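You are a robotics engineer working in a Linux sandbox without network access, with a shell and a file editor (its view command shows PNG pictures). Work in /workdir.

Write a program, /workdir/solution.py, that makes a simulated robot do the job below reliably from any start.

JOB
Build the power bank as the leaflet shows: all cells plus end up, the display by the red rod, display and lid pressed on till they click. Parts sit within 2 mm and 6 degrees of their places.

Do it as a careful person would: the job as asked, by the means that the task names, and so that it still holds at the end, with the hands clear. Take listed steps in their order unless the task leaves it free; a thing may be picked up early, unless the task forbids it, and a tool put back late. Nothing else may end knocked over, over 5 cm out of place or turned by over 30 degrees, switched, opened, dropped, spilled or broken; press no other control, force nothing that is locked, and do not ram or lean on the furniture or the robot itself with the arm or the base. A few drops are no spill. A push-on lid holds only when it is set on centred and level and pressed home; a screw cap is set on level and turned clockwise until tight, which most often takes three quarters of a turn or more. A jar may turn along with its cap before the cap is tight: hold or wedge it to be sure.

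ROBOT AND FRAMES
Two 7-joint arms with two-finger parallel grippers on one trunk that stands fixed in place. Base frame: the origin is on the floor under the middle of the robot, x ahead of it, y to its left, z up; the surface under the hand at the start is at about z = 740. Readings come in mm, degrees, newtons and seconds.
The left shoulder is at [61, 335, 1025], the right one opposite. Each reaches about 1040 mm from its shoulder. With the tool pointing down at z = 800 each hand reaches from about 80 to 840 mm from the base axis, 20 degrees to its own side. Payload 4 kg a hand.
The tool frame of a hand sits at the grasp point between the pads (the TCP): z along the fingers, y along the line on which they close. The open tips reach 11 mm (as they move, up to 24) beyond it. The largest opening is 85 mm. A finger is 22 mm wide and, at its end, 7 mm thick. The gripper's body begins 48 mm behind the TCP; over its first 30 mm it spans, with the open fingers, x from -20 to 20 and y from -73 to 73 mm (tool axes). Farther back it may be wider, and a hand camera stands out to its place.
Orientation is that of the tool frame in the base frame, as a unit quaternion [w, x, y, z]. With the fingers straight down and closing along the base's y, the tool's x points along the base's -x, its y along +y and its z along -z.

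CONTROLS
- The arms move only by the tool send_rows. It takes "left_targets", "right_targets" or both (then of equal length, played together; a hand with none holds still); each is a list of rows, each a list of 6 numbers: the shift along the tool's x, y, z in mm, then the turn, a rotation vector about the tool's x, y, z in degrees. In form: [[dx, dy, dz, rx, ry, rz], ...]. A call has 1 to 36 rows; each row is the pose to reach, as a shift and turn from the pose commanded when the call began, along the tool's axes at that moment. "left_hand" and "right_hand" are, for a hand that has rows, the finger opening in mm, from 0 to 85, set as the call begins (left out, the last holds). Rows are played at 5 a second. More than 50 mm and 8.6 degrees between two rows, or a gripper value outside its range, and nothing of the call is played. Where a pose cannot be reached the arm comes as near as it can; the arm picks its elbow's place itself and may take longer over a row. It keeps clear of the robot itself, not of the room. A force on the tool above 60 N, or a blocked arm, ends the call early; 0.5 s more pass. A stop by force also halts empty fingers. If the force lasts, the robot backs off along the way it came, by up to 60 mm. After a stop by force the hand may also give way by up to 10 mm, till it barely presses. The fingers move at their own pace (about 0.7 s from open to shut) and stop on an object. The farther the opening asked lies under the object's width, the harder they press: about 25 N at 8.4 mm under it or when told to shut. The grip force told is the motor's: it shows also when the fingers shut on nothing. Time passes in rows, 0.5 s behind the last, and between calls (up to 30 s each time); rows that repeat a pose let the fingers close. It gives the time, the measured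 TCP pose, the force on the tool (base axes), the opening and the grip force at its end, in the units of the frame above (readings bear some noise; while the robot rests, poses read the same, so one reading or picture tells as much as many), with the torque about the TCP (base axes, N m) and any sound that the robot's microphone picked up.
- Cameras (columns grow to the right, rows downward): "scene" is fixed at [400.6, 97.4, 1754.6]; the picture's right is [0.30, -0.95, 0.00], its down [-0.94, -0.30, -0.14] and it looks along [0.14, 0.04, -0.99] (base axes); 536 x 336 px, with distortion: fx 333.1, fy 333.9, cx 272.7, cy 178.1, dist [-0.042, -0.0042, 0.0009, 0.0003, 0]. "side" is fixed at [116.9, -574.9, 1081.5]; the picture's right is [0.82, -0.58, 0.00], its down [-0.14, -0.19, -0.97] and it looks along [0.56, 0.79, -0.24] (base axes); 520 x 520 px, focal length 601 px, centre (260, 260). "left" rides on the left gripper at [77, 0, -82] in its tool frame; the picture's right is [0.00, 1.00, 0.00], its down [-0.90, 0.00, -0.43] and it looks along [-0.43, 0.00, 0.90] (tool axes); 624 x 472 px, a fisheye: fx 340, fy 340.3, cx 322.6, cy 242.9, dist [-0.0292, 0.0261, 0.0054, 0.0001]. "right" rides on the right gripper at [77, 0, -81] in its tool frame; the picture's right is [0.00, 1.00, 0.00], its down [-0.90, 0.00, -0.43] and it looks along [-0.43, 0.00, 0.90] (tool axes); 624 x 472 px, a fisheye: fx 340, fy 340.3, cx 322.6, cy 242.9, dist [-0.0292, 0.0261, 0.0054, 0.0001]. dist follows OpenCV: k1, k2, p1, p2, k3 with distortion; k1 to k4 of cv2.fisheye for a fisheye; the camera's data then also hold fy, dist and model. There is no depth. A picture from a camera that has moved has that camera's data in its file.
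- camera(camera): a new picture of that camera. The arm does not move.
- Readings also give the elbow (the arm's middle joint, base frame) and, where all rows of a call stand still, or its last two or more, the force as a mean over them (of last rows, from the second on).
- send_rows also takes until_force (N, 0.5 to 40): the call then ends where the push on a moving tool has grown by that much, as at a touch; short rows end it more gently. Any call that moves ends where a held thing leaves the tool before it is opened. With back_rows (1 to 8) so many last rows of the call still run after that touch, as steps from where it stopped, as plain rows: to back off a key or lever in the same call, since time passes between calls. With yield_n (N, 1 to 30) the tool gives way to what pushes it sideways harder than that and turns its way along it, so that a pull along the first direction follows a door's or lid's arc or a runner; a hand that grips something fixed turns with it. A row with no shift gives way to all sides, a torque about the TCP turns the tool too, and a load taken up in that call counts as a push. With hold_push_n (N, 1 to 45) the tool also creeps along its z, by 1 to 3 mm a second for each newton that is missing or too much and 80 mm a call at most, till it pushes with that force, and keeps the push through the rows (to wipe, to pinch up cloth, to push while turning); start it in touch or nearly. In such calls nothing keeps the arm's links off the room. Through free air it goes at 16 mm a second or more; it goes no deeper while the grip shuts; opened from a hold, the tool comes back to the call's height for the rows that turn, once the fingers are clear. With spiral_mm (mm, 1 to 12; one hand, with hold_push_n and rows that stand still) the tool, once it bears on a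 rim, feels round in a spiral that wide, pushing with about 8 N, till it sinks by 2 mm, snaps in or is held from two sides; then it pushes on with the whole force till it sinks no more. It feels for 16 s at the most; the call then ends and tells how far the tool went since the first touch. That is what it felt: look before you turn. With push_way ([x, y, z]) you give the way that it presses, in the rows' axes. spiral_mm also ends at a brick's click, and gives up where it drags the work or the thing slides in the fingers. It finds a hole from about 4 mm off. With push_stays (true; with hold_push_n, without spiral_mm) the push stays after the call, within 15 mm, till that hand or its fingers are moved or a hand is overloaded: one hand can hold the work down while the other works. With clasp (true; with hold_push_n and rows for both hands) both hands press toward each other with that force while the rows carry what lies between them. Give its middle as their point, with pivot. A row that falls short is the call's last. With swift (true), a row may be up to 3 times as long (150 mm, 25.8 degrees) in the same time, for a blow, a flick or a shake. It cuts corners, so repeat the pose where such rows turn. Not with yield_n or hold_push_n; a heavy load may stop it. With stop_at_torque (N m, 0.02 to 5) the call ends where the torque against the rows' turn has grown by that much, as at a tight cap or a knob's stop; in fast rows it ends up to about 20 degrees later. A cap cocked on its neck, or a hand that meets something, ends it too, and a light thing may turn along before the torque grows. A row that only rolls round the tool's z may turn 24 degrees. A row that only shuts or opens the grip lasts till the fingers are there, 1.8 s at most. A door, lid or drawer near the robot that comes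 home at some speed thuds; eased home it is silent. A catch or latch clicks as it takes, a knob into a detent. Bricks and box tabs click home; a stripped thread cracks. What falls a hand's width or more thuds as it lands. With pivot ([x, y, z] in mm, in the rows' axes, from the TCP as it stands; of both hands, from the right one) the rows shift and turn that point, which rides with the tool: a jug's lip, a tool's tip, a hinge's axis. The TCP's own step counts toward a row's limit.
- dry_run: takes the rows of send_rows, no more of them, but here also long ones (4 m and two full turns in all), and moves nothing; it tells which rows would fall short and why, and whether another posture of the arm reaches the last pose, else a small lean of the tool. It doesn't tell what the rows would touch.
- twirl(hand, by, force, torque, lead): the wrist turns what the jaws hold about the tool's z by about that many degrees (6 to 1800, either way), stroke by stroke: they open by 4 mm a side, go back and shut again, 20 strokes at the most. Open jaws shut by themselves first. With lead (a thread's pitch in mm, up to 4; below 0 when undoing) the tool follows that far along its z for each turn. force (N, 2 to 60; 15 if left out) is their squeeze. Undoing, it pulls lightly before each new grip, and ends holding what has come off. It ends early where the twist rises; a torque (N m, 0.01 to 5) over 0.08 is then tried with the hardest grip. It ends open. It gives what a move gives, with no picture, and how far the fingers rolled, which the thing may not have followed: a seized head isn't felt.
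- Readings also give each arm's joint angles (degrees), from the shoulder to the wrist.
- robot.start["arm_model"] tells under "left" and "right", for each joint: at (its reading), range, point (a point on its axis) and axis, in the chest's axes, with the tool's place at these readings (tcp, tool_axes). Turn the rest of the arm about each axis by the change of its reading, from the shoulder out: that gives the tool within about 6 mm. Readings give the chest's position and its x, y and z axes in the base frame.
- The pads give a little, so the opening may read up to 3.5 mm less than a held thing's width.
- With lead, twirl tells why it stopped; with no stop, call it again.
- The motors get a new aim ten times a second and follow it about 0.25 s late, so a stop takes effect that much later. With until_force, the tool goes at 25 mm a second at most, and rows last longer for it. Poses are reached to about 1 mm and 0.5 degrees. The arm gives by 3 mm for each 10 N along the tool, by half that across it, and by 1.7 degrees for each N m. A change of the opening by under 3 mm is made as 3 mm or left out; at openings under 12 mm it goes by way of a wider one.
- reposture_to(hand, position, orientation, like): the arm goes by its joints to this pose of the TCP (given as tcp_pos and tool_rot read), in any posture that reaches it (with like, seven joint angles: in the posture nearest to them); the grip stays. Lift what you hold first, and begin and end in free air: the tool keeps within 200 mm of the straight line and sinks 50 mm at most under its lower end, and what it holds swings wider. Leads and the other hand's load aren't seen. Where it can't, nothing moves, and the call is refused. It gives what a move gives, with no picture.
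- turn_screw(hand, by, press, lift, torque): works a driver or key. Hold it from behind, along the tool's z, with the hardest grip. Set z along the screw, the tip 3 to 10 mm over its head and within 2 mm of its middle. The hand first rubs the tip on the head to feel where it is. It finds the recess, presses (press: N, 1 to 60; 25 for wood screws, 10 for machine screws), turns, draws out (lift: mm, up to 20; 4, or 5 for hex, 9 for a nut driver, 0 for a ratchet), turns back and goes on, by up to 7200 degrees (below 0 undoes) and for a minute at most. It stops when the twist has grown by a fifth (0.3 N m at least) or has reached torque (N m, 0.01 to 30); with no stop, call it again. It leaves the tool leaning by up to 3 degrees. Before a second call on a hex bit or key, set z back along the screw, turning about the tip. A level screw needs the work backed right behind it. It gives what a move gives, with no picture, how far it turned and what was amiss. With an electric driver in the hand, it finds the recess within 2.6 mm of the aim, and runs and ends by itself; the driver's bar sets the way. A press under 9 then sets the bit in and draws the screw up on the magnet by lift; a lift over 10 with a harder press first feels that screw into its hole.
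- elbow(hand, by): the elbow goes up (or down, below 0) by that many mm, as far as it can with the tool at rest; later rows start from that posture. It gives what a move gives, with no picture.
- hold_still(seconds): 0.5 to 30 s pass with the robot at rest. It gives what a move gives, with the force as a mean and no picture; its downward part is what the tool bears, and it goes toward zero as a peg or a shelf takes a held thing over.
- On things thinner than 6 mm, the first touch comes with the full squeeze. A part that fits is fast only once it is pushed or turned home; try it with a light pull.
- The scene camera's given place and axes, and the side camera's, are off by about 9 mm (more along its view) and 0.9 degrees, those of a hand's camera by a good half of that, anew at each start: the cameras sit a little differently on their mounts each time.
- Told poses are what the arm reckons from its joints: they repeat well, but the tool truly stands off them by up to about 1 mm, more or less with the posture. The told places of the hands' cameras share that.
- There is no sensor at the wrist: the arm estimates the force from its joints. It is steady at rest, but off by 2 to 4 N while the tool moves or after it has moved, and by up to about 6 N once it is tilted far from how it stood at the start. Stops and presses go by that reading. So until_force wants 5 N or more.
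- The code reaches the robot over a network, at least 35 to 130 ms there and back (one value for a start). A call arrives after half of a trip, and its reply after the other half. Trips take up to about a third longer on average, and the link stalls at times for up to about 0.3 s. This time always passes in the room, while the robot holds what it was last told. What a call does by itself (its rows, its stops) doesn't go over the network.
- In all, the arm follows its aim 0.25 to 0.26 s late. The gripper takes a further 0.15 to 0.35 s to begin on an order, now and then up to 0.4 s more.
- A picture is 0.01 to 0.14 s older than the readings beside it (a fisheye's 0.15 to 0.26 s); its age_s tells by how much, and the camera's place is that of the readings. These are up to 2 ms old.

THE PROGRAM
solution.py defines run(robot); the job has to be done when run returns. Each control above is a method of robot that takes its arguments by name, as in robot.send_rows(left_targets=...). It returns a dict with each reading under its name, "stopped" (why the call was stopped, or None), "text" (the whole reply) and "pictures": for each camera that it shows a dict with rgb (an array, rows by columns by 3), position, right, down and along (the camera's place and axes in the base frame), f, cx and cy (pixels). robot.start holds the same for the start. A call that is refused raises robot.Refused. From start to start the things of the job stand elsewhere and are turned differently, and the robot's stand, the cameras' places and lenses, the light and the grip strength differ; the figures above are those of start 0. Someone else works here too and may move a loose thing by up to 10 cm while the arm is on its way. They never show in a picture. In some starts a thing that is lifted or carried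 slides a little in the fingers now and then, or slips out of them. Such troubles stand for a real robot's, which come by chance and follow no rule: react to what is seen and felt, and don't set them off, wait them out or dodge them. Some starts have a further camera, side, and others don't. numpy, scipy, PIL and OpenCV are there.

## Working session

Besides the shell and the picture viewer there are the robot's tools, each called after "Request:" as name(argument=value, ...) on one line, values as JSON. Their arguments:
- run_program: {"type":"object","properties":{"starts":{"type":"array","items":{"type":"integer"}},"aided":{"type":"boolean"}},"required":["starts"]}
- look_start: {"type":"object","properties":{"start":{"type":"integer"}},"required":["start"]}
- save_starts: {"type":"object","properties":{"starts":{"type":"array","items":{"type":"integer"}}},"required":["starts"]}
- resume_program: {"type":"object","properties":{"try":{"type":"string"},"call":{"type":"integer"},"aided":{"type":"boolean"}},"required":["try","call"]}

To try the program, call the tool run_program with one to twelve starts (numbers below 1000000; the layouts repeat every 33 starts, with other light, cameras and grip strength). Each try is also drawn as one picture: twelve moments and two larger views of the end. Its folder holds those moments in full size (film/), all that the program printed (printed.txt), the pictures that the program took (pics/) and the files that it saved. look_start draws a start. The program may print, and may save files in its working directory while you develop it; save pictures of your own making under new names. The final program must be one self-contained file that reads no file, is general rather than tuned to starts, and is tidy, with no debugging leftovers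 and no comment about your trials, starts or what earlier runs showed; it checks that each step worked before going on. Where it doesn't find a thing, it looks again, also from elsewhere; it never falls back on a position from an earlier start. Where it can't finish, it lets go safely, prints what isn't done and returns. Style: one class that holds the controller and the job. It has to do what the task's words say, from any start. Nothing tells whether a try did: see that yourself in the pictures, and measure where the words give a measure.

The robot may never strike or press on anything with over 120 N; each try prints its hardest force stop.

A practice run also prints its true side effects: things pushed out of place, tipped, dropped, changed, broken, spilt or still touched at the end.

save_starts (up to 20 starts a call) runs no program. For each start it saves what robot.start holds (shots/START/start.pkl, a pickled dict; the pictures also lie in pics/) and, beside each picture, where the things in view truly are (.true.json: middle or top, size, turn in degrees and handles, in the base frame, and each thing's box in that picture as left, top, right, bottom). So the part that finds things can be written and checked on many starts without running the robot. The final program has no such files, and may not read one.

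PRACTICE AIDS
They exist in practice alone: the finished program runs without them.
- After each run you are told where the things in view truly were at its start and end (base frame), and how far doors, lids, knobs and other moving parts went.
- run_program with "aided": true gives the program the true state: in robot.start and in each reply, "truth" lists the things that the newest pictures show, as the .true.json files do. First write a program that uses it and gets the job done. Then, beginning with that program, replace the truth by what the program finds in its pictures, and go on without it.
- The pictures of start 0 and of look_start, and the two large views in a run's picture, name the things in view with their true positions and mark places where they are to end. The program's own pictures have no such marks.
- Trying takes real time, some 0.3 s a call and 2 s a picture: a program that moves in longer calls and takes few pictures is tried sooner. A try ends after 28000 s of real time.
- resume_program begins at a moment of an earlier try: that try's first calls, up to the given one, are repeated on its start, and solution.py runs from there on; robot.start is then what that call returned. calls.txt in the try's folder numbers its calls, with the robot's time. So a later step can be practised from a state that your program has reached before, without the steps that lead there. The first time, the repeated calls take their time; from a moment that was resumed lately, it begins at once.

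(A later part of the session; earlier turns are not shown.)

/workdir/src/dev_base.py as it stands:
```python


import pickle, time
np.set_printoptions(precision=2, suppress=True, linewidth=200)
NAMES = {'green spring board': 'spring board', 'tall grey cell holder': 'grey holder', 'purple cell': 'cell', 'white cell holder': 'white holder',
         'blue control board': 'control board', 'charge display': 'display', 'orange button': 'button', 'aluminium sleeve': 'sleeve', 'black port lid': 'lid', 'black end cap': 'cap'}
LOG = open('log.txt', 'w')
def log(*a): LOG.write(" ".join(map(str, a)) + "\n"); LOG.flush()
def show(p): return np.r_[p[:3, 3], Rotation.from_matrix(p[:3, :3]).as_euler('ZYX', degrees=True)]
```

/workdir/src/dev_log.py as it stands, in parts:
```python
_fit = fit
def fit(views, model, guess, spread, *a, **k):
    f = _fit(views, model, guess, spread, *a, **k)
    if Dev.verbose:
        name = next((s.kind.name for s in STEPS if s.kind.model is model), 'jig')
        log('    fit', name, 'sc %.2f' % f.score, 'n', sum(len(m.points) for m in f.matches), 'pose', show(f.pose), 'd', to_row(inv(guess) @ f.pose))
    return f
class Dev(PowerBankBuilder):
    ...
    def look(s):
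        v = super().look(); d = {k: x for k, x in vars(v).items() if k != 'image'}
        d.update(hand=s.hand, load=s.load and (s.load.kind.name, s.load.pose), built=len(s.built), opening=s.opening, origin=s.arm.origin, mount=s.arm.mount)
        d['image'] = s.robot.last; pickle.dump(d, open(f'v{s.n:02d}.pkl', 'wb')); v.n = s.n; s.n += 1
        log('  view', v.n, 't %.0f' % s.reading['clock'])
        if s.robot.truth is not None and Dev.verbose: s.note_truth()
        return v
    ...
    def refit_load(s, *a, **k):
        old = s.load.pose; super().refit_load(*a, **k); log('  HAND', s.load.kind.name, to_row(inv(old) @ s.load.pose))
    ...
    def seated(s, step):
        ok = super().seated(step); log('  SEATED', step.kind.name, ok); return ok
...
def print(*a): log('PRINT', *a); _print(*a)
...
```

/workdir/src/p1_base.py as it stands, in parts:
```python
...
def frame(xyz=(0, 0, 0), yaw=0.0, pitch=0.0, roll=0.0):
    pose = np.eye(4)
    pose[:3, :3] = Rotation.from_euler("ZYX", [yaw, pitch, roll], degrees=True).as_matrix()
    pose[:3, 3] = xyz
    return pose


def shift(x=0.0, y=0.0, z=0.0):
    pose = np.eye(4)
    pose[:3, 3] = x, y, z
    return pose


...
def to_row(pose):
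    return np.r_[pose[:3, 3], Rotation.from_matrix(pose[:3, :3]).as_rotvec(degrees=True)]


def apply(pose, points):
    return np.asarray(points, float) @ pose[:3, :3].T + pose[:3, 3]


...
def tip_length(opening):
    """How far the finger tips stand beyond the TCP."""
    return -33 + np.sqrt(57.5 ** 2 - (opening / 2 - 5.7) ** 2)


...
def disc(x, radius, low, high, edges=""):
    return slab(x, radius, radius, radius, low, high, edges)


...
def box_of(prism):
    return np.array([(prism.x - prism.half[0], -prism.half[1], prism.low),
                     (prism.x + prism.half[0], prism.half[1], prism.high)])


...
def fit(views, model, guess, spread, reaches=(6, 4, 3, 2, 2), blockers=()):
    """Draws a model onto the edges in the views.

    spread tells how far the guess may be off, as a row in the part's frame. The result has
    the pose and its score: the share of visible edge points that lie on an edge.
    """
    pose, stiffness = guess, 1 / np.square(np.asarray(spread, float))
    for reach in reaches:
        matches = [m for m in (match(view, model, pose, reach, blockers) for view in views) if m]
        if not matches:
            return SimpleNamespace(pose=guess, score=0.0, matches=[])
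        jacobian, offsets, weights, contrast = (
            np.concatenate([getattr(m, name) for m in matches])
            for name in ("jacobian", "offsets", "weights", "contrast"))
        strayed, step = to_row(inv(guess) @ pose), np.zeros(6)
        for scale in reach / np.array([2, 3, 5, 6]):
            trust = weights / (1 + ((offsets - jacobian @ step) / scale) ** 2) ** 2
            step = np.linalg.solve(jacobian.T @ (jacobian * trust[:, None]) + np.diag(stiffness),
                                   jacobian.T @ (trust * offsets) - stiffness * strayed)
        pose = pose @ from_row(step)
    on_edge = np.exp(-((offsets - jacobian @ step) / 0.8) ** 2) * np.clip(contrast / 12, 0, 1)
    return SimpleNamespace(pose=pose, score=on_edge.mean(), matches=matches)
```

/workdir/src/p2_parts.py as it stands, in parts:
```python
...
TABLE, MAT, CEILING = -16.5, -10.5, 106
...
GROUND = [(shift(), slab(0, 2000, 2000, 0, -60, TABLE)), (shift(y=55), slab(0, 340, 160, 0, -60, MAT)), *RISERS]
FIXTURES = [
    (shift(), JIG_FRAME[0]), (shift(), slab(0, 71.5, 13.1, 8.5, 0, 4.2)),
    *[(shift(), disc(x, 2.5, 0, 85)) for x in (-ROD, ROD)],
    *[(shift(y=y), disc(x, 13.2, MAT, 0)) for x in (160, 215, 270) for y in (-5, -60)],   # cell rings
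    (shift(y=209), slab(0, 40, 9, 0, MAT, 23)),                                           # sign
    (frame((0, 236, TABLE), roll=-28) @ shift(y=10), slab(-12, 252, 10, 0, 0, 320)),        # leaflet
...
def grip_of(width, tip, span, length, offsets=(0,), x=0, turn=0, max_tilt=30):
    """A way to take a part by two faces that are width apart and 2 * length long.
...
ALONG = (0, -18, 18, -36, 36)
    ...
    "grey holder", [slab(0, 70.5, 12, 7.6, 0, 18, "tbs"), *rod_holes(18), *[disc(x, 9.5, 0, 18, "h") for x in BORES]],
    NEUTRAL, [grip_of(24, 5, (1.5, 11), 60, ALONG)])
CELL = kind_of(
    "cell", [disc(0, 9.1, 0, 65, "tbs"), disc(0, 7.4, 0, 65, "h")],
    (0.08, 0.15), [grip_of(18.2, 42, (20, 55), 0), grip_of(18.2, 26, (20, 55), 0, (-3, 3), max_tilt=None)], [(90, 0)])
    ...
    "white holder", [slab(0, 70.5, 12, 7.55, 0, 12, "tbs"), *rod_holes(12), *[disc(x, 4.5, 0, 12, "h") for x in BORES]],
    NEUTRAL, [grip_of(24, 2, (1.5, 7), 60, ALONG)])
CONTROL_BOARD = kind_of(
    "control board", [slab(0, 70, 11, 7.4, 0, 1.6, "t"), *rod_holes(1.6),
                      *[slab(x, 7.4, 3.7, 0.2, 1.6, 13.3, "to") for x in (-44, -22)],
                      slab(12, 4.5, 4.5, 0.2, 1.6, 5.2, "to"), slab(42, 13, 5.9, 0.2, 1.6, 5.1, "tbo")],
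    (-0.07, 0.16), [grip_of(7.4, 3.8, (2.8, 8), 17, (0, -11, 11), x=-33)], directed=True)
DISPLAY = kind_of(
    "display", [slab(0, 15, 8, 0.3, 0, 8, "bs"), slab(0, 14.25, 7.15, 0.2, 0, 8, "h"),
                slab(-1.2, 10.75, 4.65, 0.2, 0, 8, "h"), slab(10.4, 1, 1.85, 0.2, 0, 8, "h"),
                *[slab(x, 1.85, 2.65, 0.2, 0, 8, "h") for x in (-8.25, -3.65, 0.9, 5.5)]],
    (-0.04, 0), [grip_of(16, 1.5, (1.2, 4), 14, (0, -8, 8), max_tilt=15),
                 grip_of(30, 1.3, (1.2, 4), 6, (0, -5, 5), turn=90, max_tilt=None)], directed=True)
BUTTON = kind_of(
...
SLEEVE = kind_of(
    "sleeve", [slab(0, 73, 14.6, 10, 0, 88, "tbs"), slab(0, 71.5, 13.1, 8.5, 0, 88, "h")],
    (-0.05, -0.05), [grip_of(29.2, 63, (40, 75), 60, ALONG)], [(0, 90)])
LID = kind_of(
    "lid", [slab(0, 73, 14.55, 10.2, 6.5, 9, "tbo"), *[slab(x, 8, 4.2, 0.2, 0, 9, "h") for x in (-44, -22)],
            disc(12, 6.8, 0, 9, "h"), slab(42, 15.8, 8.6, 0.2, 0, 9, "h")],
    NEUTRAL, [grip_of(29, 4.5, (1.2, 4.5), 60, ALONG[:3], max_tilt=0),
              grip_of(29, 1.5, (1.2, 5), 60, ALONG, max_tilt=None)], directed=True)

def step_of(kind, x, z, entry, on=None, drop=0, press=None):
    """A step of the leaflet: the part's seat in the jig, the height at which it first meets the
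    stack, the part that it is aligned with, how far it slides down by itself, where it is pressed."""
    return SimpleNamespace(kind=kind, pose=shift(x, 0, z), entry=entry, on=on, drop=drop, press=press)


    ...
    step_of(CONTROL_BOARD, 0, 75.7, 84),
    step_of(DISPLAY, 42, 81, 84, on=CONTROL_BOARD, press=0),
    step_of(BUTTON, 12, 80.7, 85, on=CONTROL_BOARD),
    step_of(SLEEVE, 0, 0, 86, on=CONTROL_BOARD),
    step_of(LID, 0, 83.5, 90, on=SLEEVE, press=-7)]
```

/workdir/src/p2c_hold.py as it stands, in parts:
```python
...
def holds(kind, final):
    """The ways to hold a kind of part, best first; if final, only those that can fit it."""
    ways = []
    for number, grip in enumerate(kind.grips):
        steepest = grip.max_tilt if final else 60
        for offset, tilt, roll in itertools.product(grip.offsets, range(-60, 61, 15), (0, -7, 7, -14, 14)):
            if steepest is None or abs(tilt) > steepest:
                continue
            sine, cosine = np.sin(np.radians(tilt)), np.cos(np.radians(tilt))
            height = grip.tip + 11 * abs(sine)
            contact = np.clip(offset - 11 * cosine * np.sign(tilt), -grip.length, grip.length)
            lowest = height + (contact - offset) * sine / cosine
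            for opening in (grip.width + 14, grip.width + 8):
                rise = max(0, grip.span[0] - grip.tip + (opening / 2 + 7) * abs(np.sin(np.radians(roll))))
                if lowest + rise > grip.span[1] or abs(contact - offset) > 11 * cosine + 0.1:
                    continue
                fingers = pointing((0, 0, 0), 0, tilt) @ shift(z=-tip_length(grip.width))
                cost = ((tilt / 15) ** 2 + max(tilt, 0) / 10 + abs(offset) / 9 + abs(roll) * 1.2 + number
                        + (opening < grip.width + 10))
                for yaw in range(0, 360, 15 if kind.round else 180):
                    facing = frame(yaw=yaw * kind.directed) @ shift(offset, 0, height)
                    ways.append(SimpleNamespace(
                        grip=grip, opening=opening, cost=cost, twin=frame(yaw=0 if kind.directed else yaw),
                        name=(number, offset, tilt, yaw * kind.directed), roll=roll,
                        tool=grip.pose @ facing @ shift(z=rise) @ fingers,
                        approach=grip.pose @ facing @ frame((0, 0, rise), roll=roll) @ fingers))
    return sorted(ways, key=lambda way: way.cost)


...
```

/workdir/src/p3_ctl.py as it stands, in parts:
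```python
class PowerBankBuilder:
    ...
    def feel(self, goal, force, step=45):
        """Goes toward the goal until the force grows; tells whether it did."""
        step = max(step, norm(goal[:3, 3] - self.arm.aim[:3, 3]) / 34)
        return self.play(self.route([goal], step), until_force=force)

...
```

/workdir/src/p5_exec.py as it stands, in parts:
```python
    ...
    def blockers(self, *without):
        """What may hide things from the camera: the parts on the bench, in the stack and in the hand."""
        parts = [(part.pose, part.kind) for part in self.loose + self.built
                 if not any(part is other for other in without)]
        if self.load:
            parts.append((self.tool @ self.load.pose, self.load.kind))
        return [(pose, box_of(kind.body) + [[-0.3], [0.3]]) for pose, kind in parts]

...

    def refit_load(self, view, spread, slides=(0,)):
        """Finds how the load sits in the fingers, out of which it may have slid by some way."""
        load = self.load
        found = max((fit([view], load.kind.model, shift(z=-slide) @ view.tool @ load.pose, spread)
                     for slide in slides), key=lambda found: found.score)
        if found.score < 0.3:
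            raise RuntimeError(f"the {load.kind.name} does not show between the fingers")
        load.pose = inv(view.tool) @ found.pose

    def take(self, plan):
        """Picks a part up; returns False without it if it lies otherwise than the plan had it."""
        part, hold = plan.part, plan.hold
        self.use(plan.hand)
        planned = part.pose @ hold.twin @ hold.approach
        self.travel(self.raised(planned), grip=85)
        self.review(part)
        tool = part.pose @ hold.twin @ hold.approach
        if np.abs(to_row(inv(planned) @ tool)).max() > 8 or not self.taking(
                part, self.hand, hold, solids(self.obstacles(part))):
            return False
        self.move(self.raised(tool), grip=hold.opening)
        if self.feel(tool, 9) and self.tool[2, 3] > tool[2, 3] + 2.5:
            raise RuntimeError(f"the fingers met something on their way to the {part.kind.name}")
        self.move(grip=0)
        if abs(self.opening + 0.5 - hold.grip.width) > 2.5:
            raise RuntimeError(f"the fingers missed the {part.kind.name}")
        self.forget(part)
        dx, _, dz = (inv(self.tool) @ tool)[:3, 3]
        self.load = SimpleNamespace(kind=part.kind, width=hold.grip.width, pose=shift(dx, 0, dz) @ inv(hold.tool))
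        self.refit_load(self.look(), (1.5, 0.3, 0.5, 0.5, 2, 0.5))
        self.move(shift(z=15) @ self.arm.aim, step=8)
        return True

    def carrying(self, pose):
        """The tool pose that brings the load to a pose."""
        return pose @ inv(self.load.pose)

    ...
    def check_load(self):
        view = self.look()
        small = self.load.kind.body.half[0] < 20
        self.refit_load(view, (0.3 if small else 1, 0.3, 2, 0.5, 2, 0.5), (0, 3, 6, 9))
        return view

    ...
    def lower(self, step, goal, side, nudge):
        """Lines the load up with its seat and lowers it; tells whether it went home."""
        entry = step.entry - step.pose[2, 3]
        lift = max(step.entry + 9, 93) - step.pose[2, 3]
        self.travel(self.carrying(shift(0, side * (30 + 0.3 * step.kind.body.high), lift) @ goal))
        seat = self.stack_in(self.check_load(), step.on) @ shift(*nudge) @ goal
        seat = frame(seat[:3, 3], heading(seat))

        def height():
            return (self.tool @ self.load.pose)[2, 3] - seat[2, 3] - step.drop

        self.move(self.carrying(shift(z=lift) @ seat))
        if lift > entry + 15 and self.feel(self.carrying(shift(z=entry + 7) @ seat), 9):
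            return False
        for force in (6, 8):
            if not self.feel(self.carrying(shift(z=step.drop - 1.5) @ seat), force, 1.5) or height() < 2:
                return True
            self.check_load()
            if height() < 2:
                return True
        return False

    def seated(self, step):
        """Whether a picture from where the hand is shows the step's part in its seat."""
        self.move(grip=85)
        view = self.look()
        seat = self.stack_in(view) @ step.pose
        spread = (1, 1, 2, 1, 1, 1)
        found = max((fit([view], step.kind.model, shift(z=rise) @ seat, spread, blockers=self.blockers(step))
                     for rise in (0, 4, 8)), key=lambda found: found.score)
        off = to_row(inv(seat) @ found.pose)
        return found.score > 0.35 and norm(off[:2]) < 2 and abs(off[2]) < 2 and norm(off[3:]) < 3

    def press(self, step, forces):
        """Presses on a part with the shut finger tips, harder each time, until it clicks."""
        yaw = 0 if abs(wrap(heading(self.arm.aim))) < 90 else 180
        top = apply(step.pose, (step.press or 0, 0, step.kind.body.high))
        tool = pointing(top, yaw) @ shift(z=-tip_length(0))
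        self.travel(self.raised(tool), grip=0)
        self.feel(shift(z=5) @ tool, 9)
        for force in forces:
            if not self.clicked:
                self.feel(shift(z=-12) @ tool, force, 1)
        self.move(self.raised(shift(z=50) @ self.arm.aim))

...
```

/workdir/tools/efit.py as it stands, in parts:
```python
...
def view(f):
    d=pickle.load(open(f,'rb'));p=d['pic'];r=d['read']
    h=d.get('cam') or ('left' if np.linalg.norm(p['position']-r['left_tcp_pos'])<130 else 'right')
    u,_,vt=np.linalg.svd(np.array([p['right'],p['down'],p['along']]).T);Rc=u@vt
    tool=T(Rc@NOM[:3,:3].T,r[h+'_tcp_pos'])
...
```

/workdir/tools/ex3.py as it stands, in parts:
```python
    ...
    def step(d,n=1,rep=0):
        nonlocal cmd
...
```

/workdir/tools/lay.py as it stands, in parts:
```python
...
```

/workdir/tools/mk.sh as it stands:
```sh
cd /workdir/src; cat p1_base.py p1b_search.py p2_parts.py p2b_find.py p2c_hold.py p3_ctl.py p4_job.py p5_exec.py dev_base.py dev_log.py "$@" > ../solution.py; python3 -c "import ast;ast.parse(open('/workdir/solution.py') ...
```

View /workdir/view/a.png

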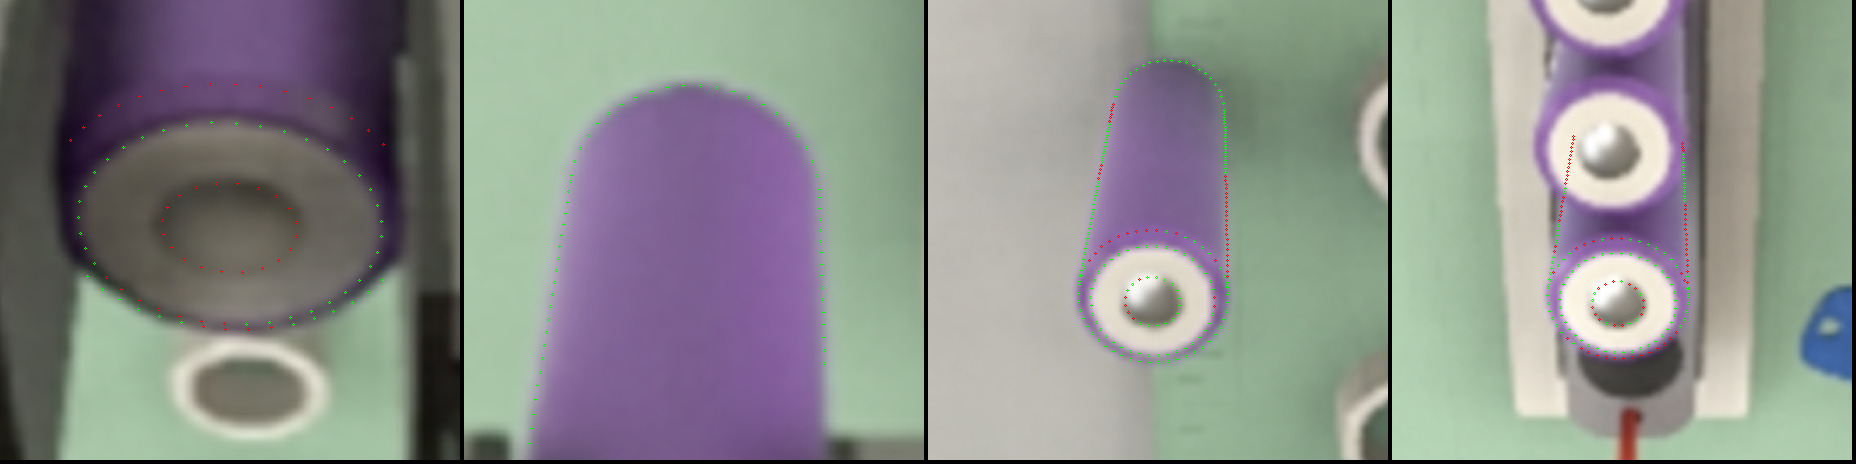

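```bash
cd /workdir/src; cat > ../tools/ed.py <<'E'
import glob
def rep(old,new,count=1):
    hits=[f for f in sorted(glob.glob('/workdir/src/p*.py'))+['/workdir/src/dev_log.py'] if old in open(f).read()]
    assert len(hits)==1,(hits,old)
    s=open(hits[0]).read();assert count==0 or s.count(old)==count,(s.count(old),old)
    open(hits[0],'w').write(s.replace(old,new))
def block(first,last,new):
    """replace from first up to (not including) last; last=None: to the end of file"""
    hits=[f for f in sorted(glob.glob('/workdir/src/p*.py')) if first in open(f).read()]
    assert len(hits)==1,(hits,first)
    s=open(hits[0]).read();a=s.index(first);b=s.index(last,a+1) if last else len(s)
    open(hits[0],'w').write(s[:a]+new+s[b:])
E
cd ../tools; python3 - <<'E'
from ed import *
block('def fit(views, model','    for reach in reaches:','''def fit(views, model, guess, spread, reaches=(6, 4, 3, 2, 2), blockers=(), pivot=(0, 0, 0)):
    """Draws a model onto the edges in the views.

    spread tells how far the guess may be off at the pivot, as a row in the part's frame. The
    result has the pose and its score: the share of visible edge points that lie on an edge.
    """
    lever = np.eye(6)
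    lever[:3, 3:] = np.radians(np.cross(pivot, np.eye(3)))
    pose, stiffness = guess, lever.T @ np.diag(1 / np.square(np.asarray(spread, float))) @ lever
''')
rep('''np.diag(stiffness),
                                   jacobian.T @ (trust * offsets) - stiffness * strayed)''','''stiffness,
                                   jacobian.T @ (trust * offsets) - stiffness @ strayed)''')
rep('''[disc(0, 9.1, 0, 65, "tbs"), disc(0, 7.4, 0, 65, "h")],''','''[disc(0, 9.1, 0, 65), disc(0, 9.05, 1, 64, "tbs"), disc(0, 7.4, 0, 65, "h"), disc(0, 3.3, 0, 65, "h")],''')
rep('grip_of(24, 2, (1.5, 7), 60, ALONG)','grip_of(24, 2.5, (2, 7), 60, ALONG)')
rep('grip_of(24, 5, (1.5, 11), 60, ALONG)','grip_of(24, 5, (2, 11), 60, ALONG)')
rep('grip_of(16, 1.5, (1.2, 4), 14','grip_of(16, 2.2, (2, 4.5), 14')
rep('grip_of(30, 1.3, (1.2, 4), 6','grip_of(30, 2, (2, 4.5), 6')
rep('grip_of(29, 4.5, (1.2, 4.5), 60','grip_of(29, 4.5, (2, 4.5), 60')
rep('grip_of(29, 1.5, (1.2, 5), 60','grip_of(29, 2, (2, 5), 60')
rep('step_of(DISPLAY, 42, 81, 84, on=CONTROL_BOARD, press=0)','step_of(DISPLAY, 42, 81.3, 85, on=CONTROL_BOARD, drop=0.7, press=0)')
rep('step_of(LID, 0, 83.5, 90, on=SLEEVE, press=-7)','step_of(LID, 0, 82, 90, on=SLEEVE, drop=2, press=-7)')
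rep('''        steepest = grip.max_tilt if final else 60
        for offset, tilt, roll in itertools.product(grip.offsets, range(-60, 61, 15), (0, -7, 7, -14, 14)):''','''        steepest, rolls = (grip.max_tilt, (0,)) if final else (60, (0, -4, 4, -8, 8, -14, 14))
        for offset, tilt, roll in itertools.product(grip.offsets, range(-60, 61, 15), rolls):''')
rep('''                        tool=grip.pose @ facing @ shift(z=rise) @ fingers,''','''                        tool=grip.pose @ facing @ frame((0, 0, rise), roll=roll / 2) @ fingers,''')
block('    def refit_load(self','    def take(self','''    def refit_load(self, view, along, down, pitch, slides=(0,), blockers=()):
        """Finds how the load sits in the fingers, in which it may have shifted by about so much."""
        load = self.load
        pivot = apply(inv(load.pose), (0, 0, tip_length(load.width) - 3))
        spread = (along, 0.3, down, 0.5 + abs(load.roll) / 2, pitch, 0.5)
        fits = {slide: fit([view], load.kind.model, shift(z=-slide) @ view.tool @ load.pose, spread,
                           (4, 3, 3, 2, 2), blockers, pivot) for slide in slides}
        found = fits[max(slides, key=lambda slide: fits[slide].score - slide / 100)]
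        if found.score < 0.3:
            raise RuntimeError(f"the {load.kind.name} does not show between the fingers")
        load.pose = inv(view.tool) @ found.pose

''')
rep('''        self.load = SimpleNamespace(kind=part.kind, width=hold.grip.width, pose=shift(dx, 0, dz) @ inv(hold.tool))
        self.refit_load(self.look(), (1.5, 0.3, 0.5, 0.5, 2, 0.5))
''','''        blockers = self.blockers()
        self.load = SimpleNamespace(kind=part.kind, width=hold.grip.width, roll=hold.roll,
                                    pose=shift(dx, 0, dz) @ inv(hold.tool))
        self.refit_load(self.look(), 0.7, 0.5, 0.5, blockers=blockers)
''')
rep('''self.refit_load(view, (0.3 if small else 1, 0.3, 2, 0.5, 2, 0.5), (0, 3, 6, 9))''','''self.refit_load(view, 0.3 if small else 1, 1.5, 1.5, (0, 2.5, 5, 7.5, 10))''')
rep('''        """What may hide things from the camera: the parts on the bench, in the stack and in the hand."""''','''        """What may hide things from the camera: the cell rings and the parts, wherever they are."""''')
rep('''        return [(pose, box_of(kind.body) + [[-0.3], [0.3]]) for pose, kind in parts]''','''        return [(shift(), RING_BOXES)] + [(pose, box_of(kind.body) + [[-0.3], [0.3]]) for pose, kind in parts]''')
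rep('''    *[(shift(y=y), disc(x, 13.2, MAT, 0)) for x in (160, 215, 270) for y in (-5, -60)],   # cell rings
''','''    *RINGS,
''')
rep('''FIXTURES = [
''','''RINGS = [(shift(y=y), disc(x, 13.2, MAT, 0)) for x in (160, 215, 270) for y in (-5, -60)]
RING_BOXES = np.array([apply(pose, box_of(ring)) for pose, ring in RINGS])
FIXTURES = [
''')
block('        for force in (6, 8):','    def seated(self','''        for force, depth in ((6, 1.5), (8, 4)):
            self.feel(self.carrying(shift(z=step.drop - depth) @ seat), force, 1.5)
            if height() > 2:
                self.check_load()
            if height() <= 2:
                return True
        return False

''')
block('        spread = (1, 1, 2, 1, 1, 1)','        off = to_row(inv(seat)','''        fits = {rise: fit([view], step.kind.model, shift(z=rise) @ seat, (1, 1, 1, 1, 1, 1), (4, 3, 3, 2, 2),
                          self.blockers(step)) for rise in (0, 3, 6, 9)}
        found = fits[max(fits, key=lambda rise: fits[rise].score - rise / 50)]
''')
rep("self.feel(shift(z=-12) @ tool, force, 1)","self.feel(shift(z=-28) @ tool, force, 1)")
E
python3 - <<'E'
from lib import *
l=np.radians(np.cross((1,2,3),np.eye(3)));w=np.array([.3,.5,-.7]);print(l@w,np.cross(np.radians(w),(1,2,3)))
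E
python3 -W ignore pl.py $(seq 0 32) 2>&1 | cut -c1-170; awk '/^PLAN 13/,0' ../runs/019_start0/log.txt | grep -v "fit jig"| tail -14 | cut -c1-170
```

```text
[ 0.05 -0.03  0.  ] [ 0.05 -0.03  0.  ]
0 r l | l l l l l l | l l *lt-30>l l l l 1s
1 r sleeve*l>NONE:grey holder | l l l l l *rt-60>l | l l *l't-30>l l l l 7s
2 r l | l l l l l *lt-45>l | l l r r *lr-4>l l 2s
3 r lo-36 | l l l l l l | l l r r l l 1s
4 l lt-15o18 | l l l l l *lt-45>l | l l rt-15 l l l 1s
5 rt-15o18 sleeve*l>NONE:grey holder | l l l l l lt-15 | l lt-15o11 *r't-15>l l l l 6s
6 r l | l l l l l l | l l r lt-15 l l 1s
7 rt-15 l | l l l l l lt-15 | l lt-15 *rt-15>lt-15 rt-15 l l 1s
8 r l | l l l l l r | l rt-30 r ro-6 NONE:sleeve l 1s
9 rt-15o18 l | l l l l l l | lt-15o18 lt-15 *l't-30>l l l l 1s
10 r l | l l l l l l | l *lt-45g4>l *rt-15>l r l l 2s
11 r l | l l l l l l | l lt-15 r rt-15 l l 0s
12 rt-15o18 lt-15o18 | l l l l l l | l *lo-11r-8>l *l't-30>l l *lr-4>l l 2s
13 r lo-36 | l l l r r r | l *rt-45o11r8>l rt-15 r lt-15 l 1s
14 r l | l l l l l r | l lt-30 r rt-15 l l 1s
15 r l | l l l l r r | l l ro8 r lt-15 l 1s
16 r l | l l l l l r | l l r r l l 1s
17 r lo-18 | l l l l l r | l l *rt-15>l r l l 1s
18 l l | l l l l l l | l rt-30 *l't-15>l l lt-15 l 1s
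19 r l | l l l l l l | l l *rt-30>l l l l 1s
20 r l | l l l l l l | l l r r l l 0s
21 r l | l l l l l l | l l r l l l 0s
22 r lt-15 | l l l lt-15 r r | l lt-30 *r't-15>l lt-15 lt-15 l 1s
23 r l | l l l l r r | l l ro8 lt-15 l l 1s
24 rt-15 *lt-15o36>l | l l l l lt-15 lt-15 | l lt-15 *rt-15>lt-15 lt-15 l l 1s
25 r l | l l l l l l | l l *rt-15>l r l l 1s
26 rt-15o18 l | l l l l l l | l rt-30 *rt-15o8>l l *lr-8>l l 1s
27 rt-15 l | l l l l l l | l l rt-15 l l l 0s
28 rt-15o18 l | l l l l l l | l lt-30 *lt-45o8>l rt-15 l l 1s
29 rt-15o18 l | l l l l l *lt-45>l | l rt-30o11 NONE:display lt-15 lt-15 l 2s
30 r lo36g2 | l l l l l l | l *rt-15>l r l l l 1s
31 rt-15o18 l | l l l l l l | l l *r't-15>l l *lt-15r-4>l l 1s
32 l l | l l l l l *lt-45>l | lt-15o18 l rt-15 NONE:button l l 2s
  LOWER lid (-1, (0, 0)) True
  mv l call 511 t 850 [ -0.76   0.62 110.67   0.36] e [-0.03  0.09 -0.5 ]    F [0.6, 1.0, 0.4] o 39.2  load None
  mv l call 513 t 852 [ -0.26   0.82 161.07   0.2 ] e [ 0.43 -0.02 -0.87]    F [0.0, 0.4, 0.2] o 39.2  load None
  mv l call 515 t 855 [ -7.06   0.22 121.57   0.2 ] e [-0.06 -0.22  0.15] 9   F [0.2, -0.6, -0.6] o 0.0  load None
  mv l call 516 t 858 [ -6.76   0.72 116.57   0.36] e [  0.24  -0.72 -11.85] 13 STOP  F [-0.3, 2.0, 0.7] o 0.0  load None
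  mv l call 517 t 861 [ -6.66   0.82 114.87  -0.13] e [  0.34  -0.82 -10.15] 17   F [-2.1, 0.6, 16.5] o 0.0 snap load None
  mv l call 519 t 864 [ -7.56  -0.38 154.17  -0.13] e [-0.23  0.19  0.37]    F [1.4, 0.1, -0.9] o 85.3  load None
  view 112 t 866
      T lid [ 0.84 -0.58 86.47] 0.0 0
    fit lid sc 0.78 n 396 pose [ 0.1   0.   81.88 -0.12  0.24  0.08] d [ 0.15  0.   -1.52  0.08  0.24 -0.09]
    fit lid sc 0.78 n 398 pose [ 0.05 -0.02 82.1  -0.13 -0.03  0.05] d [ 0.1  -0.02 -5.3   0.05 -0.02 -0.11]
    fit lid sc 0.77 n 398 pose [ 0.1  -0.04 82.27 -0.15 -0.14  0.01] d [ 0.15 -0.04 -9.12  0.01 -0.14 -0.12]
  SEATED lid True
  mv l call 522 t 870 [-289.31 -239.86  244.07   89.58] e [ 0.9 -0.8 -0.6]    F [0.4, 0.6, -0.5] o 85.3  load None
```

```bash
cd /workdir; bash tools/mk.sh
```

```text
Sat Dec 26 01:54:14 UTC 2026
```

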